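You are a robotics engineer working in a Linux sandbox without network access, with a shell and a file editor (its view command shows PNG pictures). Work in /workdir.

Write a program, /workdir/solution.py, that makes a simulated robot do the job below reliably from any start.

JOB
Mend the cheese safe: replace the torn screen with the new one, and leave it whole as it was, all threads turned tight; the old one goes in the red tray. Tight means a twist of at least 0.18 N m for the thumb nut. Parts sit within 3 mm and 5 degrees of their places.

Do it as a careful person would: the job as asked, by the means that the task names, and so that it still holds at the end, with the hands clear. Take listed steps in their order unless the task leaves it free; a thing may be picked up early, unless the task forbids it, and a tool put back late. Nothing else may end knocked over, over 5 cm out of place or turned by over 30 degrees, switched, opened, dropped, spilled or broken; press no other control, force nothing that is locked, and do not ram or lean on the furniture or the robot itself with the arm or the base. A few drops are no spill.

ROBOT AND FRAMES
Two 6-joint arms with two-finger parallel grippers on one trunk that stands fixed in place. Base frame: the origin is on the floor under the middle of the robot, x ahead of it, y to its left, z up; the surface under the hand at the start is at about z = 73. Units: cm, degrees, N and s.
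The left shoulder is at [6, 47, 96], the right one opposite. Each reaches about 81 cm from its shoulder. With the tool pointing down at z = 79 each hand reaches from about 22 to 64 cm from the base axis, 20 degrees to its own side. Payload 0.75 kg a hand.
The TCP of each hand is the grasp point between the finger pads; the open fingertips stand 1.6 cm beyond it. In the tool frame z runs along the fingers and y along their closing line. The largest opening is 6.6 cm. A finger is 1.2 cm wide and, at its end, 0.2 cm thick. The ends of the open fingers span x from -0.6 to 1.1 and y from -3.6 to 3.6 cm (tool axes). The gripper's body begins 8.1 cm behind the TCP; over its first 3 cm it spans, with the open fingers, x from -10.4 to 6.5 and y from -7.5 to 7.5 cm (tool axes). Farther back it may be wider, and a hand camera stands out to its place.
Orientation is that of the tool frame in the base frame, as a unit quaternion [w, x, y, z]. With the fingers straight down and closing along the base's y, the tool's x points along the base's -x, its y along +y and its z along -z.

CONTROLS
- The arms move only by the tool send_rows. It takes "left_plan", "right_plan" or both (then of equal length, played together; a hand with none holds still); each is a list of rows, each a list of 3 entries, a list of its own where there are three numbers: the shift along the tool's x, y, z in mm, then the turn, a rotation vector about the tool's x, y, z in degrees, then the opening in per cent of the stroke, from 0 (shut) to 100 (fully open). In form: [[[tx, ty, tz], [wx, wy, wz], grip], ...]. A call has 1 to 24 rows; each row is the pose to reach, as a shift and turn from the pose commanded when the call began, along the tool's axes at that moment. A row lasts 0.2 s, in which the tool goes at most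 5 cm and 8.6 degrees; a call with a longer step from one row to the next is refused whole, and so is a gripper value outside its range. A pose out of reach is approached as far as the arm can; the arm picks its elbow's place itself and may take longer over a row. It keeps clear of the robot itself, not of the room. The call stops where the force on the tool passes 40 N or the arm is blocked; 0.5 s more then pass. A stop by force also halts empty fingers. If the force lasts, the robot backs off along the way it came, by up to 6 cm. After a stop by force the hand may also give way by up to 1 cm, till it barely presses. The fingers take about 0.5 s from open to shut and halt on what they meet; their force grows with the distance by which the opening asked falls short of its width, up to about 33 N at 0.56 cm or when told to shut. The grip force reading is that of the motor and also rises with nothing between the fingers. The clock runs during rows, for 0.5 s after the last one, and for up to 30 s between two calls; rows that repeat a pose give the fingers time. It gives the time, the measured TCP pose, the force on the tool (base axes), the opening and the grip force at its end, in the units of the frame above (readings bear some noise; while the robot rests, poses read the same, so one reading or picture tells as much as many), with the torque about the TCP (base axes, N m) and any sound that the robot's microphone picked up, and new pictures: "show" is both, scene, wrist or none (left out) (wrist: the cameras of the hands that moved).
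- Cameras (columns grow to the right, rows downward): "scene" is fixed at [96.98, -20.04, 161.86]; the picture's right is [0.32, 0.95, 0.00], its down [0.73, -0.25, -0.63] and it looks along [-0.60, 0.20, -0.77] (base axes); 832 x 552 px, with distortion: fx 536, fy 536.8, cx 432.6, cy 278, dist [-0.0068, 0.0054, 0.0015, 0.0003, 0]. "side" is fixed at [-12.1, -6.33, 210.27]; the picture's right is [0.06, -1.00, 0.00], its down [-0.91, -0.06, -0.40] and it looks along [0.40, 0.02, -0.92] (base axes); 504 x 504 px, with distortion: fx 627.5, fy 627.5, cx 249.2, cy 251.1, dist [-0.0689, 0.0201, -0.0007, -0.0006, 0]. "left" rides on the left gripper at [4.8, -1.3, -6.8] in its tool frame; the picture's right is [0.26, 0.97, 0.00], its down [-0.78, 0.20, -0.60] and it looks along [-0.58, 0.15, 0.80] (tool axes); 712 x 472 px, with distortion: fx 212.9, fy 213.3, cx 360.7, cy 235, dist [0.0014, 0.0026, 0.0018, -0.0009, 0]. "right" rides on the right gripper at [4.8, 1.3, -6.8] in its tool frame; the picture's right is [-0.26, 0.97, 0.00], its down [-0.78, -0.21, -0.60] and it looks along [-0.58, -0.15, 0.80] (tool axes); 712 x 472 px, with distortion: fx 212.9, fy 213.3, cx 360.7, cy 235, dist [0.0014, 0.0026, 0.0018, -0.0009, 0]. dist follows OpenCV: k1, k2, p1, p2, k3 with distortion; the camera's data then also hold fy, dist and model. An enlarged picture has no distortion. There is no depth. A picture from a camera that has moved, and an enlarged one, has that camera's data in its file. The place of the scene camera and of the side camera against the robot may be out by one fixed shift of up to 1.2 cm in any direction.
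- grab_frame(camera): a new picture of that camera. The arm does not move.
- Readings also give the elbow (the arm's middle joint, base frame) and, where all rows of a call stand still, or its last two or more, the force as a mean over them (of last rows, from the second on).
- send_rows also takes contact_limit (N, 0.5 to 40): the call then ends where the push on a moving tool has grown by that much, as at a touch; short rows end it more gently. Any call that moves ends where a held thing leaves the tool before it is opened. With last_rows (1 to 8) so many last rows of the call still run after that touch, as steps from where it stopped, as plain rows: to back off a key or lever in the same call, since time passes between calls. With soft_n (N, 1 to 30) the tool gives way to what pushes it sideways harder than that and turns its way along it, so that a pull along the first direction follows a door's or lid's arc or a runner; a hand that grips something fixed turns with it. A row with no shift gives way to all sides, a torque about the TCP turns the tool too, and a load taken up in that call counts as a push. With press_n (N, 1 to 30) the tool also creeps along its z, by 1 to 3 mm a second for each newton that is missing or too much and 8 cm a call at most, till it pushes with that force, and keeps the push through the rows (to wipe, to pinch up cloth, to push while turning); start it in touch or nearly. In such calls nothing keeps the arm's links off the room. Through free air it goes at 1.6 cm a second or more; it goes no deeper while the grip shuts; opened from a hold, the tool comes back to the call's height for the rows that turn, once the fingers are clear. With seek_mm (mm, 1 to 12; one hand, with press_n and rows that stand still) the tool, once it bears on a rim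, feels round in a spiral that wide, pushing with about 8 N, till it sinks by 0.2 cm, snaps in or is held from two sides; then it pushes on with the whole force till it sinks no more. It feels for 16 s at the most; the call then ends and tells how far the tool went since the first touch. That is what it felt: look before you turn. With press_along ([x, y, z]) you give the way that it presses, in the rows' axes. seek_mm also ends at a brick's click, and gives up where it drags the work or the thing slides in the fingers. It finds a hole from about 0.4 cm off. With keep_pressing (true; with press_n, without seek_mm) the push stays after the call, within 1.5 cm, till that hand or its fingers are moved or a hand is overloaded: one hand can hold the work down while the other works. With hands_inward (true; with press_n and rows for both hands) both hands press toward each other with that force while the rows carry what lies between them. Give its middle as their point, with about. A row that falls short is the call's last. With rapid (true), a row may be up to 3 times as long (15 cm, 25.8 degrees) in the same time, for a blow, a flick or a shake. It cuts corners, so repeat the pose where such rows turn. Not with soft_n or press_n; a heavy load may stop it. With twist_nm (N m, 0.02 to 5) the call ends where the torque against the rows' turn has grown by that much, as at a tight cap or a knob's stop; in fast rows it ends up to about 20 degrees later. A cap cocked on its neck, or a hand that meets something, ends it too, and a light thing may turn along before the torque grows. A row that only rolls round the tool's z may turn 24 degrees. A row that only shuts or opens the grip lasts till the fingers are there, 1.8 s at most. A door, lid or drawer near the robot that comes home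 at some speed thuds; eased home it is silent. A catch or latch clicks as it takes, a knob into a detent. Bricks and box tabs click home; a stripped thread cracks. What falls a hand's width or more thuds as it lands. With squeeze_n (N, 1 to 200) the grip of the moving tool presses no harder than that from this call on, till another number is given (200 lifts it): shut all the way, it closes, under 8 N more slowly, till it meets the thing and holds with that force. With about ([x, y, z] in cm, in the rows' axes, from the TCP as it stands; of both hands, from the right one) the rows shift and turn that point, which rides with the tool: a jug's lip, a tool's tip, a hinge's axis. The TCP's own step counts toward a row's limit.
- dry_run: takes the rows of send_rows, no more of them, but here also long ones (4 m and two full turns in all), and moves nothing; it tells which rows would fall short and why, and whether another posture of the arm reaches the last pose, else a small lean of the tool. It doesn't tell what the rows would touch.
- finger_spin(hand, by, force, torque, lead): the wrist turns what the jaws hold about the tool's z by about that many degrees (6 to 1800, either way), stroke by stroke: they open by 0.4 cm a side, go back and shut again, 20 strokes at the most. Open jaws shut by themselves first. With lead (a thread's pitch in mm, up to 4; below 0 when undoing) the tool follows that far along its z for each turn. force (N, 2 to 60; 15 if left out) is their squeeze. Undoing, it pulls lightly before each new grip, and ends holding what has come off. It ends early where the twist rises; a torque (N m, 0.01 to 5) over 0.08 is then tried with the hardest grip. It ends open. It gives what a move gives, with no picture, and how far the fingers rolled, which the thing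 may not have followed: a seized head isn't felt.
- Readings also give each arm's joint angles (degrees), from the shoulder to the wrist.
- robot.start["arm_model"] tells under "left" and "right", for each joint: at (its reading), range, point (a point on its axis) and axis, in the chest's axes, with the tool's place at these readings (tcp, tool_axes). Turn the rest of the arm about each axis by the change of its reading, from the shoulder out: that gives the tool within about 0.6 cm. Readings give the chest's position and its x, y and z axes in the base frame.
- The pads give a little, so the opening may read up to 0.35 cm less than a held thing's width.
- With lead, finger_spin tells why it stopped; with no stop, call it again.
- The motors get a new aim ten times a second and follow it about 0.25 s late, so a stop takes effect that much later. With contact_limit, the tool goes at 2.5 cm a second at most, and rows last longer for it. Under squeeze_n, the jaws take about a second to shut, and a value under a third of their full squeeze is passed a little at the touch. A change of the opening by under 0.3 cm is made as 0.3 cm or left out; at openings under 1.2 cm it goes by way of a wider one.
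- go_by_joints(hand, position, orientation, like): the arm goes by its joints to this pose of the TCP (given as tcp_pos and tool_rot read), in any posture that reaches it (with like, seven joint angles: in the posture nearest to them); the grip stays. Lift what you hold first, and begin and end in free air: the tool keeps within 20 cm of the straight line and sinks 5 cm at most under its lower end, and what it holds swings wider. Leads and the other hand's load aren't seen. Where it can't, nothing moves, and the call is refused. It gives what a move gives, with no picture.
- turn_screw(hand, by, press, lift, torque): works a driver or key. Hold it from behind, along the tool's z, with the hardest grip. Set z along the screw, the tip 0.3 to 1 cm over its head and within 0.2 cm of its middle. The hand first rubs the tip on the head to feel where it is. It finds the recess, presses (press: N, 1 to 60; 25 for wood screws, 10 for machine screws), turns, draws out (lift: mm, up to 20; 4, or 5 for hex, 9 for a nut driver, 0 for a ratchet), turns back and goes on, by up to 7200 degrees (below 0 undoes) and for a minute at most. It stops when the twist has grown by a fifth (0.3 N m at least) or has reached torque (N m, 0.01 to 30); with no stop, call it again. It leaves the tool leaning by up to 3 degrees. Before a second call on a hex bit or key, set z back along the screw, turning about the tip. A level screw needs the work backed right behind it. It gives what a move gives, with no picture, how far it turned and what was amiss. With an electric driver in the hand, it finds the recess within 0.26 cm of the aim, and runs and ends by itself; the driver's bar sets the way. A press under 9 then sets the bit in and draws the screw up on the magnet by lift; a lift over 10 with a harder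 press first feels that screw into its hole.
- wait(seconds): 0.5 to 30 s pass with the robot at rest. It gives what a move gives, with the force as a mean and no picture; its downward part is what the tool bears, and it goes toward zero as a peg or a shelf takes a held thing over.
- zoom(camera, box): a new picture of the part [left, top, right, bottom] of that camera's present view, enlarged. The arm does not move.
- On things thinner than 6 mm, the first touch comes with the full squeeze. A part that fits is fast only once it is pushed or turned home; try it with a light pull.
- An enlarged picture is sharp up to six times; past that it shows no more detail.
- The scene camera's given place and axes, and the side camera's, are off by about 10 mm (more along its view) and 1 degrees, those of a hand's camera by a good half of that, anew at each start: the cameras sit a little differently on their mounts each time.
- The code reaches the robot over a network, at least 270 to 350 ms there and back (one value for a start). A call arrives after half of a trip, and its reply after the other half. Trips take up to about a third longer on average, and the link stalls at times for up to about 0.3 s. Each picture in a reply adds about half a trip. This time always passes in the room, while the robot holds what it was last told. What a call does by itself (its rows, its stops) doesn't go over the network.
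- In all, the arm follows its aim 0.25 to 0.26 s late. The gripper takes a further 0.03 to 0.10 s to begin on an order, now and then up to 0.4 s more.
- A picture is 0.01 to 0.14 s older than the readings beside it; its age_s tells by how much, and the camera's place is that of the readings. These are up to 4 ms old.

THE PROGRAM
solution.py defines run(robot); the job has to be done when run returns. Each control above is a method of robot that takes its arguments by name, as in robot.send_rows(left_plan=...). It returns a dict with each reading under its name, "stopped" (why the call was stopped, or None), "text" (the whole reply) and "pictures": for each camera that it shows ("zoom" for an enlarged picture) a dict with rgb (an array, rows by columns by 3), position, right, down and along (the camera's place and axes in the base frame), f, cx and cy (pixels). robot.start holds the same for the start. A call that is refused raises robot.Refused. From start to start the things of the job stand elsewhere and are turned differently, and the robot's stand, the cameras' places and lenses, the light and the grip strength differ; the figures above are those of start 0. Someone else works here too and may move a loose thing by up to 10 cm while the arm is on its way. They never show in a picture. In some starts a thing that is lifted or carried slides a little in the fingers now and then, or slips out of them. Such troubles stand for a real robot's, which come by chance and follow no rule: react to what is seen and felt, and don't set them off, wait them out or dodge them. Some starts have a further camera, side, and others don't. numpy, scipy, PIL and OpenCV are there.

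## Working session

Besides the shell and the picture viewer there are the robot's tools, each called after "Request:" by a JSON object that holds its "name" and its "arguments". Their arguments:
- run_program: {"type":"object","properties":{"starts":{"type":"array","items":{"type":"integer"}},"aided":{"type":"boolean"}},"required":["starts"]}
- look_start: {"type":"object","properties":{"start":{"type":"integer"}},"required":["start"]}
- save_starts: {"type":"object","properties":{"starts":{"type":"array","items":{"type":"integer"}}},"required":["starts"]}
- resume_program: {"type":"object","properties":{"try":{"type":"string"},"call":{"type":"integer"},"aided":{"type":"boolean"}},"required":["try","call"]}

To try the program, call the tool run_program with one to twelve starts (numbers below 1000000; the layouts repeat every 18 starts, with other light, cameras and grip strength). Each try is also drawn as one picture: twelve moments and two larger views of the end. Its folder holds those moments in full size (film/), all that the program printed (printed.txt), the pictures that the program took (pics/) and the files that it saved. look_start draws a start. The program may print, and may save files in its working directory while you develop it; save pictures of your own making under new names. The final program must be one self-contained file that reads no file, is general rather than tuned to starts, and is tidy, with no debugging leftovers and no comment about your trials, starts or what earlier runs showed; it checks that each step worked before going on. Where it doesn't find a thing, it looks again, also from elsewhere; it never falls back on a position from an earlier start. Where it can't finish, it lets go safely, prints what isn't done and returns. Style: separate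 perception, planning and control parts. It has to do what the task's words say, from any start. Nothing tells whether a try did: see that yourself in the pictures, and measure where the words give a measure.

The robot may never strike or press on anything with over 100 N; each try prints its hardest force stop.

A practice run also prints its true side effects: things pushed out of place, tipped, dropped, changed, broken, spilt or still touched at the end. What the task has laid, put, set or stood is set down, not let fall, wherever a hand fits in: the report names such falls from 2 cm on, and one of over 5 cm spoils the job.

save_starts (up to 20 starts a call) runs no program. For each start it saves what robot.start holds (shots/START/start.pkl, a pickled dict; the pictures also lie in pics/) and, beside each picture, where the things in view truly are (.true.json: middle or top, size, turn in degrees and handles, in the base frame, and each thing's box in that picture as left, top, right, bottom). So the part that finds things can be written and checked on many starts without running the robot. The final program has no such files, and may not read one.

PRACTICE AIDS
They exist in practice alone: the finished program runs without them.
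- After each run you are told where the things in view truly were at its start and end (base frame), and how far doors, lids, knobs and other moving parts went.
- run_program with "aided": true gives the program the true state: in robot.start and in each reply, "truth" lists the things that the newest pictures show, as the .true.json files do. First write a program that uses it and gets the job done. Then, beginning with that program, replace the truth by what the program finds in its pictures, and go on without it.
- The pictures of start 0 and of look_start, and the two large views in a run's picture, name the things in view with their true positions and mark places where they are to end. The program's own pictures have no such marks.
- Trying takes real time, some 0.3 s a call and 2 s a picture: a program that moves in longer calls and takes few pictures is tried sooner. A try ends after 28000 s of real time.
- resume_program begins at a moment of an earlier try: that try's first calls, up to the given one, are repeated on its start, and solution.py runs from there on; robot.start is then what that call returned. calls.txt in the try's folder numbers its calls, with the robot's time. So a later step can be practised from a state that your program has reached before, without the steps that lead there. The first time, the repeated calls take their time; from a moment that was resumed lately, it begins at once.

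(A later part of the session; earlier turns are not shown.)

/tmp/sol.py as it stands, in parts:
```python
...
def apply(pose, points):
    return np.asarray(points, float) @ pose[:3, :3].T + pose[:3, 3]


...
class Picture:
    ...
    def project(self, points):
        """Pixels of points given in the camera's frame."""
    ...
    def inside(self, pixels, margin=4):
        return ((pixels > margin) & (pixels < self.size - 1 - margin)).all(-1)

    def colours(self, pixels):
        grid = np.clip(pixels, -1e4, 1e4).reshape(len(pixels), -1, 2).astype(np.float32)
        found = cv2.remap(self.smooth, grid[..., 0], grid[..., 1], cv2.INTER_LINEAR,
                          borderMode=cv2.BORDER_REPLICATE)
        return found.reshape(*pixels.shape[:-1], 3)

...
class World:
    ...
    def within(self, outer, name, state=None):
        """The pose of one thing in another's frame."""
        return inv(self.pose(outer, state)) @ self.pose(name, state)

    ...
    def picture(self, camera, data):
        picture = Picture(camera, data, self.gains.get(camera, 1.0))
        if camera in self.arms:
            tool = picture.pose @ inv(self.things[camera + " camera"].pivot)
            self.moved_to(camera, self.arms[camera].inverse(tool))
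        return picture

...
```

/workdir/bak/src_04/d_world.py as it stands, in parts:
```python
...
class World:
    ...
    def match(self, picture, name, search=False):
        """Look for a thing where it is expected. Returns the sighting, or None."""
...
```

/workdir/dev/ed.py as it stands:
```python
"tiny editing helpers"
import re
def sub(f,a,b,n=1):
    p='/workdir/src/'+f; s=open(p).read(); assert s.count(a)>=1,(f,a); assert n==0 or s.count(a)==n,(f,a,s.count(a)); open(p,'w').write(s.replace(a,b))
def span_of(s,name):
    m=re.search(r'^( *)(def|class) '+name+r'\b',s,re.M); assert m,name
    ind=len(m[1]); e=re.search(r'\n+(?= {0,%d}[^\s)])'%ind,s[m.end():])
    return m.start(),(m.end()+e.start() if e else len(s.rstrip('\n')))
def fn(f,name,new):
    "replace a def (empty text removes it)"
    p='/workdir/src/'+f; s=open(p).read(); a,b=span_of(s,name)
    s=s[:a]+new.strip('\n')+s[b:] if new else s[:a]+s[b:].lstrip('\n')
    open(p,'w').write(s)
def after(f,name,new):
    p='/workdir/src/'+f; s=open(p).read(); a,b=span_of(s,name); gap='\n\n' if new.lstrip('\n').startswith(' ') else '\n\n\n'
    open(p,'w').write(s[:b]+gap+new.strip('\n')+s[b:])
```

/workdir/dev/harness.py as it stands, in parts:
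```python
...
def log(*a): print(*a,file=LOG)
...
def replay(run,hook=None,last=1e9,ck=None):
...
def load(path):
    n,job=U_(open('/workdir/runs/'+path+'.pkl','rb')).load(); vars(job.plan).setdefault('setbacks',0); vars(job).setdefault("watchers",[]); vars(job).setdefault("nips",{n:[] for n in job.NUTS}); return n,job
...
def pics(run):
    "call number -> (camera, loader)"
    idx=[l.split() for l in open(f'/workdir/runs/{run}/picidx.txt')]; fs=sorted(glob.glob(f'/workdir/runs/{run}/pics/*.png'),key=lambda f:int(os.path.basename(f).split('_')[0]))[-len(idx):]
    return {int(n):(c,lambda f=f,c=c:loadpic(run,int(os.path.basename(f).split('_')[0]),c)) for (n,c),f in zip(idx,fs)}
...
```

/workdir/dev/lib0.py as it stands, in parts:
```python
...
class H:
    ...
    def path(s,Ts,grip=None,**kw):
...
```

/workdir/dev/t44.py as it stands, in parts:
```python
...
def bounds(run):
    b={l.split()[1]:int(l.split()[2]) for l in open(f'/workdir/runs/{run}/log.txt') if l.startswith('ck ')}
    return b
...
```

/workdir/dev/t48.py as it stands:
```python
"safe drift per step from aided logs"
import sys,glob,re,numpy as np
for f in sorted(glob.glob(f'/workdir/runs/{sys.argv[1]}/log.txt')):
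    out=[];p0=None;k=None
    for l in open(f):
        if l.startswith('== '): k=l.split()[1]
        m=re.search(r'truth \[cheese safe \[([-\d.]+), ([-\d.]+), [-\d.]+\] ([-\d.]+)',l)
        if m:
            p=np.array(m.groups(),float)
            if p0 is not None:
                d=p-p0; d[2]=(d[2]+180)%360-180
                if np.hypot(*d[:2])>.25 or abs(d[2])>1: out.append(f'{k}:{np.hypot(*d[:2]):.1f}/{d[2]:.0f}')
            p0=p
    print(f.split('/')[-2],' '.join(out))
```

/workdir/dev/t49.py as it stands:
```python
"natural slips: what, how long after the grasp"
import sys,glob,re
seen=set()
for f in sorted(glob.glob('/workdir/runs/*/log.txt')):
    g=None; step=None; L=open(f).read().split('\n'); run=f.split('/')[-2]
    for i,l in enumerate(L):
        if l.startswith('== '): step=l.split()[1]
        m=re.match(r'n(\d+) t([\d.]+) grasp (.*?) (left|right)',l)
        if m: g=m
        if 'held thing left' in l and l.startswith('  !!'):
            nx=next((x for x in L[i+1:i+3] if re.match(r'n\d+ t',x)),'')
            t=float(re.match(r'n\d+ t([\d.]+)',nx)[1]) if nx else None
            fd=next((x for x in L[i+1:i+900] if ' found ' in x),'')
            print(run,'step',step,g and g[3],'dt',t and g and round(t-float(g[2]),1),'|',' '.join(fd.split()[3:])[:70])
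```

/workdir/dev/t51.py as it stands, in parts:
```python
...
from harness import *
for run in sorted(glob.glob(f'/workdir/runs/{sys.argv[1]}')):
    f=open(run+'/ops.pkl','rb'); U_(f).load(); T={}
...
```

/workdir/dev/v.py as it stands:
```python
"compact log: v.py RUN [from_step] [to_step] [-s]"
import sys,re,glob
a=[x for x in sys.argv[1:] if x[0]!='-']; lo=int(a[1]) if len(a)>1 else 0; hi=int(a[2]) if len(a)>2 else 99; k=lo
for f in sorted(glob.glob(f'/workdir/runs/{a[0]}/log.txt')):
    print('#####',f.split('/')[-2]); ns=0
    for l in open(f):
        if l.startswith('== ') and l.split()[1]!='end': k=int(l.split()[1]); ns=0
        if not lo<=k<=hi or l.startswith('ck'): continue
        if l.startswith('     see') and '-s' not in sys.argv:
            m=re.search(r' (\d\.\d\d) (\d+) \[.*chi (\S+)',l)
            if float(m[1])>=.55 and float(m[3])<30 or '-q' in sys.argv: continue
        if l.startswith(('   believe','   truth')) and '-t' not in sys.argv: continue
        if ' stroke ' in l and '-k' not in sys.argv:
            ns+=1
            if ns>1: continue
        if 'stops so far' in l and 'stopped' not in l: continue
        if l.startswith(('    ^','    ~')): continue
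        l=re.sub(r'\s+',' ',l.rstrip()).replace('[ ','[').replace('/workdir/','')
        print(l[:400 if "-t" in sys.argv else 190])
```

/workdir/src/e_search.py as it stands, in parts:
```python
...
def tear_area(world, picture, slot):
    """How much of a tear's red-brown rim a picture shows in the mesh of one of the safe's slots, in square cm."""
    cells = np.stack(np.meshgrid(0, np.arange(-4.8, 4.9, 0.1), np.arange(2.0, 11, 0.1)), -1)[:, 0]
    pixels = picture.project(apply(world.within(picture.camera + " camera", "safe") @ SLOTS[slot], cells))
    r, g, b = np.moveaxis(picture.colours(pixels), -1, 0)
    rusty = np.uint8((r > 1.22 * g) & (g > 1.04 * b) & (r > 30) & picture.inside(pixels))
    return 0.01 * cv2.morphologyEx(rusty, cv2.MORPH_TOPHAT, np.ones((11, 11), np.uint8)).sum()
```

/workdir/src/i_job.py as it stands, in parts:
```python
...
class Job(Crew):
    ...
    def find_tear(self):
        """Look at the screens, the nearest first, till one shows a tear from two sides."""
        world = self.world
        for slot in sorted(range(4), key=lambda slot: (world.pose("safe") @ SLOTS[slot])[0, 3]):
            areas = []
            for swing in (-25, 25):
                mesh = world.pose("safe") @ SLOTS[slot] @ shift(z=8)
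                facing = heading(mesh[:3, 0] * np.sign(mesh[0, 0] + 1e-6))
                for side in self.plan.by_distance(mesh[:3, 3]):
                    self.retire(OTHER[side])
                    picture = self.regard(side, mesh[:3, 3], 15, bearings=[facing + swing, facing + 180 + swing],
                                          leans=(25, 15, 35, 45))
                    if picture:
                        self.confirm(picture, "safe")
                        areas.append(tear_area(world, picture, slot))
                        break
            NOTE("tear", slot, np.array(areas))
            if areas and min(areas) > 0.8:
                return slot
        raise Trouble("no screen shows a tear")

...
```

Request:
{"name": "run_program", "arguments": {"starts": [214,205,207,210,211,213,215,201,208,212,202,198], "aided": true}}

```text
start 214: the program ran to its end; ended at 2012 s after 913 calls; force stops 0; side effects: none; picture: runs/037_start214/film.png
truly, at the start (base frame, cm): cheese safe middle [42.5, 11.1, 81.8], turned -56.0 degrees; new screen middle [52.7, 38.9, 80.4], turned -65.0 degrees; fly screen middle [46.7, 5.0, 81.6], turned 34.0 degrees; fly screen middle [48.6, 15.3, 81.6], turned -56.0 degrees; fly screen middle [38.3, 17.3, 81.6], turned 34.0 degrees; safe roof middle [42.5, 11.1, 90.2], turned -56.0 degrees; thumb nut middle [31.7, 13.2, 90.0], turned -56.0 degrees; thumb nut middle [53.3, 9.1, 90.0], turned -56.0 degrees; torn screen middle [36.4, 7.0, 81.6], turned -56.0 degrees; scrap tray top [43.6, -19.1, 73.4], turned -126.0 degrees; red tray middle [43.6, -19.1, 74.2], turned -126.0 degrees; screen holder middle [52.7, 38.9, 74.5], turned -65.0 degrees
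truly, at the end (base frame, cm): cheese safe middle [42.3, 12.5, 81.8], turned -49.0 degrees; new screen middle [36.7, 7.7, 81.6], turned -49.0 degrees; fly screen middle [47.2, 6.9, 81.6], turned 41.0 degrees; fly screen middle [47.9, 17.4, 81.6], turned -49.0 degrees; fly screen middle [37.4, 18.1, 81.6], turned 41.0 degrees; safe roof middle [42.3, 12.5, 90.2], turned -49.0 degrees; thumb nut middle [31.3, 13.3, 90.0], turned 92.0 degrees; thumb nut middle [53.2, 11.8, 90.0], turned 67.0 degrees; torn screen middle [42.7, -18.5, 73.7], turned -36.0 degrees; scrap tray top [43.6, -19.1, 73.4], turned -126.0 degrees; red tray middle [43.6, -19.1, 74.2], turned -126.0 degrees; screen holder middle [52.6, 38.9, 74.5], turned -65.0 degrees

start 205: the program ran to its end; ended at 2234 s after 1000 calls; force stops 0; side effects: none; picture: runs/037_start205/film.png
truly, at the start (base frame, cm): cheese safe middle [42.9, 3.6, 81.8], turned -69.0 degrees; new screen middle [50.7, 31.7, 80.4], turned -74.0 degrees; fly screen middle [45.5, -3.4, 81.6], turned 21.0 degrees; fly screen middle [49.9, 6.2, 81.6], turned -69.0 degrees; fly screen middle [40.3, 10.5, 81.6], turned 21.0 degrees; safe roof middle [42.9, 3.6, 90.2], turned -69.0 degrees; thumb nut middle [33.0, 8.1, 90.0], turned -69.0 degrees; thumb nut middle [52.9, -1.0, 90.0], turned -69.0 degrees; torn screen middle [36.0, 1.0, 81.6], turned -69.0 degrees; scrap tray top [46.3, -22.8, 73.4], turned -103.0 degrees; red tray middle [46.3, -22.8, 74.2], turned -103.0 degrees; screen holder middle [50.7, 31.7, 74.5], turned -74.0 degrees
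truly, at the end (base frame, cm): cheese safe middle [43.3, 3.0, 81.8], turned -66.0 degrees; new screen middle [36.5, 0.0, 81.6], turned -66.0 degrees; fly screen middle [46.2, -3.8, 81.6], turned 24.0 degrees; fly screen middle [50.1, 6.0, 81.6], turned -67.0 degrees; fly screen middle [40.4, 9.7, 81.6], turned 24.0 degrees; safe roof middle [43.4, 3.0, 90.2], turned -66.0 degrees; thumb nut middle [33.1, 7.0, 90.0], turned -10.0 degrees; thumb nut middle [53.5, -1.0, 90.0], turned 26.0 degrees; torn screen middle [47.3, -22.9, 73.7], turned -12.0 degrees; scrap tray top [45.7, -22.7, 73.4], turned -102.0 degrees; screen holder middle [50.5, 31.7, 74.5], turned -74.0 degrees; red tray middle [45.7, -22.7, 74.2], turned -102.0 degrees

start 207: the program ran to its end; ended at 1736 s after 811 calls; force stops 0; side effects: none; picture: runs/037_start207/film.png
truly, at the start (base frame, cm): cheese safe middle [34.1, -3.8, 81.8], turned -80.0 degrees; new screen middle [49.1, 26.8, 80.4], turned -85.0 degrees; fly screen middle [35.4, -11.1, 81.6], turned 10.0 degrees; fly screen middle [41.3, -2.5, 81.6], turned -80.0 degrees; fly screen middle [32.8, 3.5, 81.6], turned 10.0 degrees; safe roof middle [34.1, -3.8, 90.2], turned -80.0 degrees; thumb nut middle [25.1, 2.5, 90.0], turned -80.0 degrees; thumb nut middle [43.0, -10.0, 90.0], turned -80.0 degrees; torn screen middle [26.8, -5.1, 81.6], turned -80.0 degrees; scrap tray top [35.6, -29.2, 73.4], turned -100.0 degrees; red tray middle [35.6, -29.2, 74.2], turned -100.0 degrees; screen holder middle [49.1, 26.8, 74.5], turned -85.0 degrees
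truly, at the end (base frame, cm): cheese safe middle [34.0, -3.5, 81.8], turned -82.0 degrees; new screen middle [26.8, -4.6, 81.6], turned -82.0 degrees; fly screen middle [35.1, -10.8, 81.6], turned 8.0 degrees; fly screen middle [41.4, -2.4, 81.6], turned -82.0 degrees; fly screen middle [33.0, 3.9, 81.6], turned 8.0 degrees; safe roof middle [34.1, -3.6, 90.2], turned -82.0 degrees; thumb nut middle [25.3, 3.1, 90.0], turned -168.0 degrees; thumb nut middle [42.8, -10.1, 90.0], turned 98.0 degrees; torn screen middle [35.5, -29.8, 73.7], turned 82.0 degrees; scrap tray top [35.7, -28.9, 73.4], turned -99.0 degrees; red tray middle [35.7, -28.9, 74.2], turned -99.0 degrees; screen holder middle [49.6, 26.9, 74.5], turned -82.0 degrees

start 210: the program ran to its end; ended at 1585 s after 774 calls; force stops 0; side effects: none; picture: runs/037_start210/film.png
truly, at the start (base frame, cm): cheese safe middle [33.2, 11.8, 81.8], turned -40.0 degrees; new screen middle [38.4, 32.1, 80.4], turned -55.0 degrees; fly screen middle [38.9, 7.0, 81.6], turned 50.0 degrees; fly screen middle [38.0, 17.4, 81.6], turned -40.0 degrees; safe roof middle [33.2, 11.8, 90.2], turned -40.0 degrees; thumb nut middle [22.3, 10.9, 90.0], turned -40.0 degrees; thumb nut middle [44.2, 12.6, 90.0], turned -40.0 degrees; torn screen middle [28.4, 6.1, 81.6], turned -40.0 degrees; scrap tray top [67.0, -16.8, 73.4], turned -49.0 degrees; screen holder middle [38.4, 32.1, 74.5], turned -55.0 degrees
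truly, at the end (base frame, cm): cheese safe middle [32.8, 12.5, 81.8], turned -35.0 degrees; new screen middle [28.5, 6.4, 81.6], turned -35.0 degrees; fly screen middle [38.8, 8.2, 81.6], turned 55.0 degrees; fly screen middle [37.1, 18.6, 81.6], turned -35.0 degrees; fly screen middle [26.7, 16.7, 81.6], turned 55.0 degrees; safe roof middle [32.7, 12.6, 90.2], turned -35.0 degrees; thumb nut middle [22.0, 10.7, 90.0], turned -176.0 degrees; thumb nut middle [43.6, 14.3, 90.0], turned -172.0 degrees; torn screen middle [68.1, -15.9, 73.7], turned 41.0 degrees; scrap tray top [66.9, -16.9, 73.4], turned -49.0 degrees; screen holder middle [38.4, 32.1, 74.5], turned -55.0 degrees

start 211: the program ran to its end; ended at 1709 s after 782 calls; force stops 0; side effects: none; picture: runs/037_start211/film.png
truly, at the start (base frame, cm): cheese safe middle [42.1, 2.7, 81.8], turned -77.0 degrees; new screen middle [47.4, 26.5, 80.4], turned -97.0 degrees; fly screen middle [43.8, -4.5, 81.6], turned 13.0 degrees; fly screen middle [49.3, 4.4, 81.6], turned -77.0 degrees; fly screen middle [40.4, 9.9, 81.6], turned 13.0 degrees; safe roof middle [42.1, 2.7, 90.2], turned -77.0 degrees; thumb nut middle [32.8, 8.5, 90.0], turned -77.0 degrees; thumb nut middle [51.5, -3.0, 90.0], turned -77.0 degrees; torn screen middle [34.9, 1.0, 81.6], turned -77.0 degrees; scrap tray top [41.8, -23.9, 73.4], turned -112.0 degrees; red tray middle [41.8, -23.9, 74.2], turned -112.0 degrees; screen holder middle [47.4, 26.5, 74.5], turned -97.0 degrees
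truly, at the end (base frame, cm): cheese safe middle [42.3, 2.3, 81.8], turned -76.0 degrees; new screen middle [35.1, 0.5, 81.6], turned -76.0 degrees; fly screen middle [44.1, -4.9, 81.6], turned 14.0 degrees; fly screen middle [49.5, 4.1, 81.6], turned -76.0 degrees; fly screen middle [40.5, 9.5, 81.6], turned 14.0 degrees; safe roof middle [42.3, 2.2, 90.2], turned -76.0 degrees; thumb nut middle [32.9, 7.9, 90.0], turned 64.0 degrees; thumb nut middle [51.7, -3.4, 90.0], turned -17.0 degrees; torn screen middle [41.4, -24.5, 73.7], turned 70.0 degrees; scrap tray top [41.9, -23.7, 73.4], turned -111.0 degrees; red tray middle [41.9, -23.7, 74.2], turned -111.0 degrees; screen holder middle [47.4, 26.5, 74.5], turned -97.0 degrees

start 213: the program ran to its end; ended at 1483 s after 705 calls; force stops 0; side effects: none; picture: runs/037_start213/film.png
truly, at the start (base frame, cm): cheese safe middle [43.1, 0.8, 81.8], turned -117.0 degrees; new screen middle [52.3, 30.4, 80.4], turned -76.0 degrees; fly screen middle [39.8, -5.8, 81.6], turned -27.0 degrees; fly screen middle [49.7, -2.6, 81.6], turned -117.0 degrees; fly screen middle [46.5, 7.4, 81.6], turned -27.0 degrees; safe roof middle [43.1, 0.8, 90.2], turned -117.0 degrees; thumb nut middle [39.8, 11.3, 90.0], turned -117.0 degrees; thumb nut middle [46.5, -9.6, 90.0], turned -117.0 degrees; torn screen middle [36.6, 4.2, 81.6], turned -117.0 degrees; scrap tray top [56.3, -24.7, 73.4], turned -80.0 degrees; screen holder middle [52.3, 30.4, 74.5], turned -76.0 degrees; red tray middle [56.3, -24.7, 74.2], turned -80.0 degrees
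truly, at the end (base frame, cm): cheese safe middle [43.2, 1.3, 81.8], turned -123.0 degrees; new screen middle [37.0, 5.3, 81.6], turned -123.0 degrees; fly screen middle [39.2, -4.9, 81.6], turned -33.0 degrees; fly screen middle [49.4, -2.7, 81.6], turned -123.0 degrees; fly screen middle [47.2, 7.6, 81.6], turned -33.0 degrees; safe roof middle [43.2, 1.2, 90.2], turned -123.0 degrees; thumb nut middle [40.8, 12.0, 90.0], turned 36.0 degrees; thumb nut middle [45.6, -9.4, 90.0], turned 50.0 degrees; torn screen middle [58.2, -24.0, 73.7], turned 10.0 degrees; scrap tray top [56.4, -24.6, 73.4], turned -80.0 degrees; screen holder middle [52.2, 30.4, 74.5], turned -76.0 degrees

start 215: the program ran to its end; ended at 1634 s after 719 calls; force stops 0; side effects: none; picture: runs/037_start215/film.png
truly, at the start (base frame, cm): cheese safe middle [41.4, 2.9, 81.8], turned -81.0 degrees; new screen middle [58.4, 5.9, 80.4], turned -93.0 degrees; fly screen middle [42.6, -4.4, 81.6], turned 9.0 degrees; fly screen middle [48.8, 4.1, 81.6], turned -81.0 degrees; fly screen middle [40.3, 10.2, 81.6], turned 9.0 degrees; safe roof middle [41.4, 2.9, 90.2], turned -81.0 degrees; thumb nut middle [32.6, 9.4, 90.0], turned -81.0 degrees; thumb nut middle [50.3, -3.5, 90.0], turned -81.0 degrees; torn screen middle [34.1, 1.8, 81.6], turned -81.0 degrees; scrap tray top [48.0, -38.8, 73.4], turned 128.0 degrees; screen holder middle [58.4, 5.9, 74.5], turned -93.0 degrees; red tray middle [48.0, -38.8, 74.2], turned 128.0 degrees
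truly, at the end (base frame, cm): cheese safe middle [42.1, 3.4, 81.8], turned -83.0 degrees; new screen middle [34.7, 2.5, 81.6], turned -83.0 degrees; fly screen middle [43.0, -4.0, 81.6], turned 7.0 degrees; fly screen middle [49.5, 4.4, 81.6], turned -83.0 degrees; fly screen middle [41.2, 10.8, 81.6], turned 7.0 degrees; safe roof middle [42.0, 3.4, 90.2], turned -83.0 degrees; thumb nut middle [33.4, 10.1, 90.0], turned 125.0 degrees; thumb nut middle [50.8, -3.3, 90.0], turned 15.0 degrees; torn screen middle [49.5, -37.8, 73.7], turned 38.0 degrees; scrap tray top [48.0, -38.8, 73.4], turned 128.0 degrees; red tray middle [48.0, -38.8, 74.2], turned 128.0 degrees

start 201: the program ran to its end; ended at 1611 s after 790 calls; force stops 0; side effects: none; picture: runs/037_start201/film.png
truly, at the start (base frame, cm): cheese safe middle [45.1, -0.1, 81.8], turned -109.0 degrees; new screen middle [57.4, 27.0, 80.4], turned -122.0 degrees; fly screen middle [42.6, -7.1, 81.6], turned -19.0 degrees; fly screen middle [52.0, -2.5, 81.6], turned -109.0 degrees; fly screen middle [47.5, 6.9, 81.6], turned -19.0 degrees; safe roof middle [45.1, -0.1, 90.2], turned -109.0 degrees; thumb nut middle [40.2, 9.7, 90.0], turned -109.0 degrees; thumb nut middle [49.9, -10.0, 90.0], turned -109.0 degrees; torn screen middle [38.1, 2.3, 81.6], turned -109.0 degrees; scrap tray top [58.2, -24.0, 73.4], turned -99.0 degrees; red tray middle [58.2, -24.0, 74.2], turned -99.0 degrees; screen holder middle [57.4, 27.0, 74.5], turned -122.0 degrees
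truly, at the end (base frame, cm): cheese safe middle [46.1, -0.9, 81.8], turned -117.0 degrees; new screen middle [39.5, 2.5, 81.6], turned 63.0 degrees; fly screen middle [42.7, -7.4, 81.6], turned -27.0 degrees; fly screen middle [52.7, -4.2, 81.6], turned -117.0 degrees; fly screen middle [49.4, 5.8, 81.6], turned -27.0 degrees; safe roof middle [46.1, -0.9, 90.2], turned -117.0 degrees; thumb nut middle [42.7, 9.5, 90.0], turned 27.0 degrees; thumb nut middle [49.5, -11.3, 90.0], turned 114.0 degrees; torn screen middle [58.3, -23.8, 73.7], turned -9.0 degrees; scrap tray top [58.6, -24.0, 73.4], turned -98.0 degrees

start 208: the program ran to its end; ended at 1466 s after 680 calls; force stops 0; side effects: none; picture: runs/037_start208/film.png
truly, at the start (base frame, cm): cheese safe middle [41.8, 6.5, 81.8], turned -125.0 degrees; new screen middle [52.7, 31.2, 80.4], turned -57.0 degrees; fly screen middle [37.6, 0.4, 81.6], turned -35.0 degrees; fly screen middle [47.9, 2.3, 81.6], turned -125.0 degrees; fly screen middle [46.1, 12.6, 81.6], turned -35.0 degrees; safe roof middle [41.8, 6.5, 90.2], turned -125.0 degrees; thumb nut middle [39.9, 17.3, 90.0], turned -125.0 degrees; thumb nut middle [43.8, -4.3, 90.0], turned -125.0 degrees; torn screen middle [35.8, 10.7, 81.6], turned -125.0 degrees; scrap tray top [54.5, -22.3, 73.4], turned -68.0 degrees; screen holder middle [52.7, 31.2, 74.5], turned -57.0 degrees; red tray middle [54.5, -22.3, 74.2], turned -68.0 degrees
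truly, at the end (base frame, cm): cheese safe middle [42.1, 6.8, 81.8], turned -125.0 degrees; new screen middle [36.0, 11.1, 81.6], turned -125.0 degrees; fly screen middle [37.8, 0.7, 81.6], turned -35.0 degrees; fly screen middle [48.1, 2.5, 81.6], turned -125.0 degrees; fly screen middle [46.3, 12.8, 81.6], turned -35.0 degrees; safe roof middle [42.1, 6.9, 90.2], turned -125.0 degrees; thumb nut middle [40.3, 17.6, 90.0], turned 34.0 degrees; thumb nut middle [43.9, -4.0, 90.0], turned 80.0 degrees; torn screen middle [54.4, -22.4, 73.7], turned 112.0 degrees; scrap tray top [54.5, -22.3, 73.4], turned -68.0 degrees; screen holder middle [52.5, 31.2, 74.5], turned -57.0 degrees
truly, parts that move: pink pastry box right front ear turns from 90 (shut) to 0 (open) degrees: -0 at the start, -0 to -0 on the way, -0 at the end; pink pastry box inner wall turns from 90 (shut) to 0 (open) degrees: 0 at the start, 0 to 0 on the way, 0 at the end

start 212: the program ran to its end; ended at 914 s after 354 calls; force stops 0; side effects: none; picture: runs/037_start212/film.png
truly, at the start (base frame, cm): cheese safe middle [39.7, 8.4, 81.8], turned -36.0 degrees; new screen middle [28.4, 30.8, 80.4], turned -37.0 degrees; fly screen middle [45.7, 4.0, 81.6], turned 54.0 degrees; fly screen middle [44.0, 14.3, 81.6], turned -36.0 degrees; fly screen middle [33.7, 12.7, 81.6], turned 54.0 degrees; safe roof middle [39.7, 8.4, 90.2], turned -36.0 degrees; thumb nut middle [28.8, 6.7, 90.0], turned -36.0 degrees; thumb nut middle [50.5, 10.0, 90.0], turned -36.0 degrees; torn screen middle [35.3, 2.4, 81.6], turned -36.0 degrees; scrap tray top [64.8, -14.4, 73.4], turned -43.0 degrees; screen holder middle [28.4, 30.8, 74.5], turned -37.0 degrees
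truly, at the end (base frame, cm): cheese safe middle [40.1, 9.0, 81.8], turned -37.0 degrees; new screen middle [28.4, 30.8, 80.4], turned -37.0 degrees; fly screen middle [46.0, 4.6, 81.6], turned 53.0 degrees; fly screen middle [44.5, 14.9, 81.6], turned -37.0 degrees; fly screen middle [34.1, 13.4, 81.6], turned 53.0 degrees; safe roof middle [53.4, 35.5, 75.0], turned 0.0 degrees; thumb nut middle [46.1, -16.2, 73.8], turned 25.0 degrees; thumb nut middle [49.4, 51.4, 73.8], turned 147.0 degrees; torn screen middle [35.7, 3.1, 81.6], turned -37.0 degrees; scrap tray top [64.8, -14.4, 73.4], turned -43.0 degrees; screen holder middle [28.4, 30.8, 74.5], turned -37.0 degrees; red tray middle [64.8, -14.4, 74.2], turned -43.0 degrees
FAILED 5 pull out the torn screen Trouble('no screen shows a tear')

start 202: the program ran to its end; ended at 1649 s after 756 calls; force stops 0; side effects: none; picture: runs/037_start202/film.png
truly, at the start (base frame, cm): cheese safe middle [40.3, 8.0, 81.8], turned -96.0 degrees; new screen middle [56.4, 15.2, 80.4], turned -88.0 degrees; fly screen middle [39.5, 0.6, 81.6], turned -6.0 degrees; fly screen middle [47.7, 7.2, 81.6], turned -96.0 degrees; fly screen middle [41.1, 15.3, 81.6], turned -6.0 degrees; safe roof middle [40.3, 8.0, 90.2], turned -96.0 degrees; thumb nut middle [33.5, 16.6, 90.0], turned -96.0 degrees; thumb nut middle [47.1, -0.6, 90.0], turned -96.0 degrees; torn screen middle [33.0, 8.8, 81.6], turned -96.0 degrees; scrap tray top [53.0, -28.4, 73.4], turned -106.0 degrees
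truly, at the end (base frame, cm): cheese safe middle [40.8, 8.6, 81.8], turned -102.0 degrees; new screen middle [33.6, 10.2, 81.6], turned -102.0 degrees; fly screen middle [39.2, 1.4, 81.6], turned -13.0 degrees; fly screen middle [48.1, 7.0, 81.6], turned -102.0 degrees; fly screen middle [42.4, 15.8, 81.6], turned -13.0 degrees; safe roof middle [40.9, 8.5, 90.2], turned -103.0 degrees; thumb nut middle [34.9, 17.8, 90.0], turned 47.0 degrees; thumb nut middle [46.7, -0.6, 90.0], turned -19.0 degrees; torn screen middle [52.8, -28.2, 73.7], turned -17.0 degrees; scrap tray top [53.1, -28.4, 73.4], turned -107.0 degrees
truly, parts that move: pink pastry box right front ear turns from 90 (shut) to 0 (open) degrees: -0 at the start, -0 to -0 on the way, -0 at the end; pink pastry box inner wall turns from 90 (shut) to 0 (open) degrees: 0 at the start, 0 to 0 on the way, 0 at the end

start 198: the program ran to its end; ended at 2124 s after 986 calls; force stops 0; side effects: none; picture: runs/037_start198/film.png
truly, at the start (base frame, cm): cheese safe middle [45.0, 12.9, 81.8], turned -84.0 degrees; new screen middle [61.1, 23.0, 80.4], turned -96.0 degrees; fly screen middle [45.7, 5.5, 81.6], turned 6.0 degrees; fly screen middle [52.3, 13.6, 81.6], turned -84.0 degrees; fly screen middle [44.2, 20.2, 81.6], turned 6.0 degrees; safe roof middle [45.0, 12.9, 90.2], turned -84.0 degrees; thumb nut middle [36.4, 19.7, 90.0], turned -84.0 degrees; thumb nut middle [53.5, 6.0, 90.0], turned -84.0 degrees; torn screen middle [37.6, 12.1, 81.6], turned -84.0 degrees; scrap tray top [55.4, -27.1, 73.4], turned 88.0 degrees; screen holder middle [61.1, 23.0, 74.5], turned -96.0 degrees; red tray middle [55.4, -27.1, 74.2], turned 88.0 degrees
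truly, at the end (base frame, cm): cheese safe middle [46.4, 14.3, 81.8], turned -86.0 degrees; new screen middle [39.0, 13.8, 81.6], turned -86.0 degrees; fly screen middle [47.0, 6.9, 81.6], turned 4.0 degrees; fly screen middle [53.9, 14.9, 81.6], turned -86.0 degrees; fly screen middle [45.9, 21.7, 81.6], turned 4.0 degrees; safe roof middle [46.5, 14.3, 90.2], turned -86.0 degrees; thumb nut middle [38.1, 21.5, 90.0], turned 36.0 degrees; thumb nut middle [54.7, 7.2, 90.0], turned 38.0 degrees; torn screen middle [55.7, -27.1, 73.7], turned -2.0 degrees; scrap tray top [55.6, -27.1, 73.4], turned 88.0 degrees
```

```bash
cd /workdir; python dev/v.py 037_start212 5 5 -q | cut -c1-150 | head -14; grep -h " tear " runs/03[4-7]*/log.txt | grep -v "^$" | awk '{$1="";$2="";print}' | sort | uniq | head -80 | tr '\n' ';'; python dev/t48.py '037*'; grep SETBACK runs/037*/log.txt | grep -v 212 | cut -c1-170; grep -n "see .* safe" runs/037_start212/log.txt | sed -n '95,125p' | cut -c1-60 | tr '\n' ';' >/dev/null
```

```text
##### 037_start212
== 5 pull out the torn screen n254 t667.6 real 1794
n258 t677.4 tear 3 [0. 0.]
n263 t689.9 tear 0 [4.65 0.39]
n269 t706.8 tear 2 [0. 0.]
n273 t715.2 tear 1 [0. 0.]
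n273 t715.2 SETBACK Trouble('no screen shows a tear')
n278 t726.0 tear 3 [0. 0.]
n283 t738.8 tear 0 [4.52 0.43]
n289 t755.7 tear 2 [0. 0.]
n293 t764.3 tear 1 [0. 0.]
n293 t764.3 SETBACK Trouble('no screen shows a tear')
n298 t775.1 tear 3 [0. 0.]
n303 t787.7 tear 0 [4.4 0.37]
  tear 0 [ 9.45 10.37];  tear 0 [3.61 5.14];  tear 0 [3.82 4.02];  tear 0 [4.4 0.37];  tear 0 [4.47 0.47];  tear 0 [4.47 4.78];  tear 0 [4.52 0.43];  tear 0 [4.54 0.43];  tear 0 [4.64 5.41];  tear 0 [4.65 0.39];  tear 0 [5.27 6.23];  tear 0 [5.3 5.56];  tear 0 [5.32 4.97];  tear 0 [5.64 4.42];  tear 0 [5.71 2.02];  tear 0 [5.79 5.94];  tear 0 [5.86 1.28];  tear 0 [5.87 5.31];  tear 0 [6.04 5.96];  tear 0 [6.05 2.12];  tear 0 [6.21 7.04];  tear 0 [6.32 6.77];  tear 0 [6.42 6.84];  tear 0 [6.47 1.94];  tear 0 [6.48 6.64];  tear 0 [6.51 7.9 ];  tear 0 [6.59 6.67];  tear 0 [6.66 4.07];  tear 0 [7. 7.8];  tear 0 [7.16 2.76];  tear 0 [7.39 7.27];  tear 0 [7.43 7.18];  tear 0 [7.56 6.05];  tear 0 [7.66 8.88];  tear 0 [7.7 7.96];  tear 0 [8.04 8.01];  tear 0 [8.15 8.16];  tear 1 [0. 0.];  tear 2 [0. 0.];  tear 3 [0. 0.];037_start198 2:0.5/-1 3:0.3/1 9:1.3/-4 10:0.9/3
037_start201 9:1.2/-6 10:0.4/-2
037_start202 3:0.5/-3 9:0.4/-2 10:0.4/0
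037_start205 2:0.4/0 3:0.4/2 9:0.3/-1 10:0.9/1
037_start207 3:0.4/1 9:0.5/-3 10:0.3/-1
037_start208 9:0.3/-1
037_start210 2:0.4/-1 3:0.7/3 9:0.3/1 10:0.6/2
037_start211 9:0.6/0 10:0.9/-1
037_start212 2:0.8/-1
037_start213 3:0.4/-1 8:0.0/-2 9:0.4/-1 10:0.2/-2
037_start214 2:0.9/3 3:0.7/1 9:0.5/1 10:0.8/1
037_start215 2:0.4/1 3:0.4/-2 9:0.6/-2 10:0.5/0
runs/037_start198/log.txt:n400 t853.8 SETBACK Trouble('the new screen would not go into its place')
runs/037_start198/log.txt:n654 t1457.5 SETBACK Stopped('the left arm stopped in row 2 (left hand): the held thing left the tool; the commanded pose is now the measured on
runs/037_start201/log.txt:n531 t1165.6 SETBACK Stopped('the left arm stopped in row 10 (left hand): the held thing left the tool; the commanded pose is now the measured o
runs/037_start205/log.txt:n502 t1138.7 SETBACK Trouble('the new screen would not go into its place')
runs/037_start205/log.txt:n591 t1314.3 SETBACK Stopped('the left arm stopped in row 9 (left hand): the held thing left the tool; the commanded pose is now the measured on
runs/037_start207/log.txt:n173 t410.3 SETBACK Stopped('the left arm stopped in row 4 (left hand): the held thing left the tool; the commanded pose is now the measured one
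runs/037_start207/log.txt:n197 t463.1 SETBACK Stopped('the left arm stopped in row 7 (left hand): the held thing left the tool; the commanded pose is now the measured one
runs/037_start207/log.txt:n484 t1034.5 SETBACK Stopped('the left arm stopped in row 5 (left hand): the held thing left the tool; the commanded pose is now the measured on
```

```bash
cd /workdir && ls runs/037_start212/dbg_026[0-3]* && python - <<'EOF'
import sys,os; sys.path.insert(0,'/workdir/dev'); os.chdir('/tmp')
from harness import *
P=pics('037_start212')
ims=[P[n][1]()['rgb'] for n in sorted(P) if 259<=n<=263]
cv2.imwrite('/tmp/m.png',np.hstack(ims)[...,::-1]); print([n for n in P if 254<n<275])
EOF
grep -n "tear 0 \[5.86\|tear 0 \[6.47\|tear 0 \[5.71" runs/03*/log.txt | cut -c1-80
```

```text
runs/037_start212/dbg_0260_left.jpg
runs/037_start212/dbg_0263_left.jpg
[256, 258, 260, 263, 266, 269, 271, 273]
runs/034_start115/log.txt:225:n281 t610.6 tear 0 [6.47 1.94]
runs/034_start122/log.txt:195:n258 t674.7 tear 0 [5.71 2.02]
runs/037_start205/log.txt:257:n273 t633.9 tear 0 [5.86 1.28]
```

View /tmp/m.png

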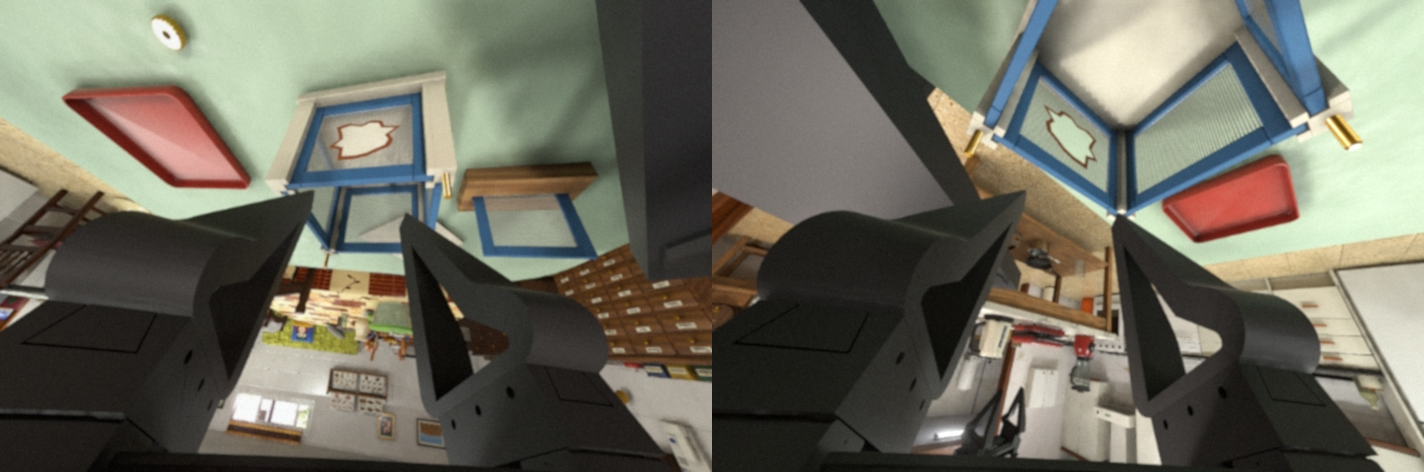

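```bash
cd /workdir && cat > dev/t52.py <<'EOF'
"cut out the meshes of all slots in the pictures of step 5"
import sys,os; sys.path.insert(0,'/workdir/dev'); os.chdir('/tmp')
from harness import *
import harness; harness.SAVE[0]=False
D=[]
for run in sorted(glob.glob(f'/workdir/runs/{sys.argv[1]}')):
    run=run.split('/')[-1]; L=[l.split() for l in open(f'/workdir/runs/{run}/log.txt') if re.match(r'n\d+ t\S+ tear ',l)][:4]
    if not L: continue
    ends=[(int(l[0][1:]),int(l[3])) for l in L]
    def hook(W,R,name,a,r):
        if name=='picture': hook.p=r
        if name=='recheck':
            p=hook.p; aim=next(s for n,s in ends if n>=p.k)
            cells=np.stack(np.meshgrid(0,np.arange(-4.8,4.9,.1),np.arange(2.,11,.1)),-1)[:,0]
            for s in range(4):
                px=p.project(apply(W.within(p.camera+' camera','safe')@SLOTS[s],cells)); D.append((run,p.k,s,aim,p.colours(px),p.inside(px)))
    replay(run,hook,last=ends[-1][0],ck=5)
pickle.dump(D,open('/tmp/tear.pkl','wb'))
EOF
python dev/t52.py '03[467]*'; cat > dev/t53.py <<'EOF'
import pickle,cv2,numpy as np
D=pickle.load(open('/tmp/tear.pkl','rb'))
def old(c,ins):
    r,g,b=np.moveaxis(c,-1,0); m=np.uint8((r>1.22*g)&(g>1.04*b)&(r>30)&ins); return .01*cv2.morphologyEx(m,cv2.MORPH_TOPHAT,np.ones((11,11),np.uint8)).sum()
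def new(c,ins,t,q):
    r,g,b=np.moveaxis(c,-1,0); red=np.log((r+8)/(g+8)); th=cv2.morphologyEx(red,cv2.MORPH_TOPHAT,np.ones((11,11),np.uint8))
    return .01*((th>t)&(r>q*g)&(g>1.04*b)&(r>30)&ins).sum()
for nm,f in [('old',old)]+[(f'{t},{q}',lambda c,i,t=t,q=q:new(c,i,t,q)) for t in(.08,.12,.16) for q in (1.05,1.1,1.15)]:
    pos=sorted(f(c,i) for run,k,s,aim,c,i in D if s==aim==0); neg=sorted(f(c,i) for run,k,s,aim,c,i in D if s==aim!=0); oth=sorted(f(c,i) for run,k,s,aim,c,i in D if s!=aim and s in(1,3))
    print(nm,len(pos),np.round(pos[:5],1),len(neg),np.round(neg[-4:],1),np.round(oth[-6:],1))
EOF
python dev/t53.py
```

```text
old 46 [0.4 1.3 2.1 3.6 3.8] 10 [0. 0. 0. 0.] [0.9 1.4 1.5 2.4 3.9 4.6]
0.08,1.05 46 [4.5 6.1 7.1 8.6 8.7] 10 [0. 0. 0. 0.] [0.  0.  0.  0.1 0.2 1.4]
0.08,1.1 46 [1.9 4.  5.  7.5 8.4] 10 [0. 0. 0. 0.] [0.  0.  0.  0.  0.2 1.4]
0.08,1.15 46 [0.9 2.5 3.8 5.8 6. ] 10 [0. 0. 0. 0.] [0.  0.  0.  0.  0.2 1.4]
0.12,1.05 46 [4.4 5.9 6.3 6.5 6.6] 10 [0. 0. 0. 0.] [0.  0.  0.  0.  0.  0.2]
0.12,1.1 46 [1.9 4.  5.  6.3 6.5] 10 [0. 0. 0. 0.] [0.  0.  0.  0.  0.  0.2]
0.12,1.15 46 [0.9 2.5 3.8 5.8 6. ] 10 [0. 0. 0. 0.] [0.  0.  0.  0.  0.  0.2]
0.16,1.05 46 [2.4 4.4 4.5 4.5 4.6] 10 [0. 0. 0. 0.] [0.  0.  0.  0.  0.  0.1]
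0.16,1.1 46 [1.9 4.  4.5 4.5 4.6] 10 [0. 0. 0. 0.] [0.  0.  0.  0.  0.  0.1]
0.16,1.15 46 [0.9 2.5 3.8 4.5 4.5] 10 [0. 0. 0. 0.] [0.  0.  0.  0.  0.  0.1]
```

```bash
cd /workdir && cat > /tmp/e3.py <<'EOF'
import sys; sys.path.insert(0,'/workdir/dev')
from ed import *
sub('e_search.py','''    rusty = np.uint8((r > 1.22 * g) & (g > 1.04 * b) & (r > 30) & picture.inside(pixels))
    return 0.01 * cv2.morphologyEx(rusty, cv2.MORPH_TOPHAT, np.ones((11, 11), np.uint8)).sum()
''','''    redder = cv2.morphologyEx(np.log((r + 8) / (g + 8)), cv2.MORPH_TOPHAT, np.ones((11, 11), np.uint8))
    return 0.01 * ((redder > 0.12) & (r > 1.05 * g) & (g > 1.04 * b) & (r > 30) & picture.inside(pixels)).sum()
''')
sub('i_job.py','''            for swing in (-25, 25):
                mesh''','''            for swing in ((-25, 25), (-10, 10), (-40, 0))[self.plan.setbacks % 3]:
                mesh''')
sub('i_job.py','min(areas) > 0.8','min(areas) > 1')
EOF
python /tmp/e3.py; python dev/t49.py | tail -7; python dev/v.py 037_start198 7 7 -q | cut -c1-125 | grep -v " felt " | head -60
```

```text
036_start196 step 2 first nut dt 17.1 | 
037_start198 step 9 second nut dt 234.3 | 
037_start201 step 9 second nut dt 196.4 | 
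037_start205 step 8 roof dt 3.6 | roof table [ 45.7 53.06 72.94 -0.05 0.12 104.41] 0.12
037_start207 step 3 second nut dt 5.3 | second nut safe [24.88 2.89 89.66 0.09 0.13 8.62] 0.16
037_start207 step 3 second nut dt 58.1 | torn screen table [ 28.97 -28.89 73.84 123.4 -8.97 122.49] 90.42
037_start207 step 9 second nut dt 7.8 | second nut table [42.33 23.54 72.87 0. 0. 39. ] 0.0
##### 037_start198
== 7 put in the new screen n343 t737.8 real 1935
n343 t737.8 hold left [0. 2.13 12.5 116.4 116.4 -20.53]
n355 t758.7 grasp new screen left 0.59 32.7
n382 t811.9 ends [0.13 0.29 0.63 0.13 0.23 1.85] visionerr [-0.09 0.43 0.66]
n385 t818.8 ends [0.03 0.1 0.4 0.01 0.07 1.37] visionerr [-0.1 0.36 0.62]
n388 t825.8 ends [0.14 0.11 0.2 0.19 0.07 1.13] visionerr [-0.15 0.49 0.5 ]
n391 t832.8 ends [0.2 -0.33 0.15 0.16 -0.33 0.65] visionerr [-0.1 0.39 0.45]
n394 t839.8 ends [0.15 -0.02 0.13 0.04 -0.04 0.84] visionerr [-0.03 0.48 0.42]
n397 t846.8 ends [-0.29 -0.44 1.79 -0.17 -0.5 0.58] visionerr [-0.03 0.42 0.31]
n400 t853.8 ends [-0.1 -2.17 4.07 -0.14 -2.87 -0.25] visionerr [0.07 -0.65 1.03]
n400 t853.8 SETBACK Trouble('the new screen would not go into its place')
n424 t912.9 ends [0.05 -0.09 1.71 -0. -0.12 0.76] visionerr [0.03 0.02 0.17]
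n427 t921.8 ends [0.12 -0.27 1.52 0.12 -0.32 0.36] visionerr [0.01 0.04 0.17]
n430 t930.8 ends [0.06 -0.22 0.91 0.1 -0.27 -0.26] visionerr [0. -0. 0.05]
n433 t939.8 ends [0.17 -0.14 0.61 0.03 -0.17 -0.25] visionerr [-0.03 -0.06 0.12]
n436 t949.1 ends [-0.14 -0.27 0.67 0. -0.33 -0.64] visionerr [-0.01 0.01 0.04]
n439 t958.3 ends [0.15 0. 0.38 0.04 -0.02 -0.44] visionerr [0.03 -0.02 0.11]
n442 t967.7 ends [0.1 -0.09 -0.03 0.07 -0.11 -0.78] visionerr [0. 0.07 0.03]
n445 t977.0 ends [-0.1 -0.16 -0.13 0. -0.18 -0.7 ] visionerr [0.03 -0. 0.03]
n448 t986.1 ends [0.15 -0.04 -0.2 0.02 -0.04 -0.23] visionerr [0.03 -0. 0.13]
n451 t995.0 ends [0.03 -0.09 0.79 0.09 -0.16 -0.59] visionerr [0.05 0.04 0.02]
n454 t1004.0 ends [-0.06 -0.12 0.5 -0. -0.16 -0.54] visionerr [0. 0.05 0.01]
n457 t1013.1 ends [0.01 -0.13 0.04 0.07 -0.14 -0.53] visionerr [0.08 0.05 0.1 ]
n460 t1022.1 ends [0.05 -0.13 -0.04 -0.04 -0.14 -0.5 ] visionerr [0.08 0. 0.08]
n463 t1031.2 ends [0.09 -0.08 -0.09 0.01 -0.08 -0.33] visionerr [-0. 0.04 0.04]
n466 t1040.2 ends [-0.23 -0.06 0.7 -0.04 -0.11 -0.43] visionerr [0.09 -0.04 0.06]
n469 t1049.4 ends [0.15 0.08 0.48 -0.05 0.06 -0.26] visionerr [-0.03 -0.07 0.15]
n472 t1058.5 ends [-0.15 -0.21 0.05 -0.02 -0.23 -0.75] visionerr [0.08 -0.02 0.09]
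n475 t1067.5 ends [0.15 -0.06 -0.14 -0. -0.07 -0.56] visionerr [0.08 0.06 0.1 ]
n478 t1076.5 ends [-0.08 -0.06 -0.32 0.04 -0.06 -0.47] visionerr [-0.01 0.05 0.05]
n481 t1082.2 pushed 9.38 [0.09 0. 9.34 0.15 -0.69 0.97] [1.3 -1. 3.4]
n484 t1086.2 pushed 6.15 [-0. 0.05 6.2 0.7 0.19 0.16] [0.4 -2.2 3.7]
n487 t1092.0 pushed 2.93 [-0.04 0.01 2.98 -0.05 0.13 0.16] [-0.5 -0.3 3.5]
n490 t1096.0 pushed -0.3 [-0.01 0.11 0.01 0.75 0.32 0.8 ] [1.6 -1.1 9.8]
n493 t1101.1 seated [-0.05 -0.03 0.15 0. 0. 0. ]
```

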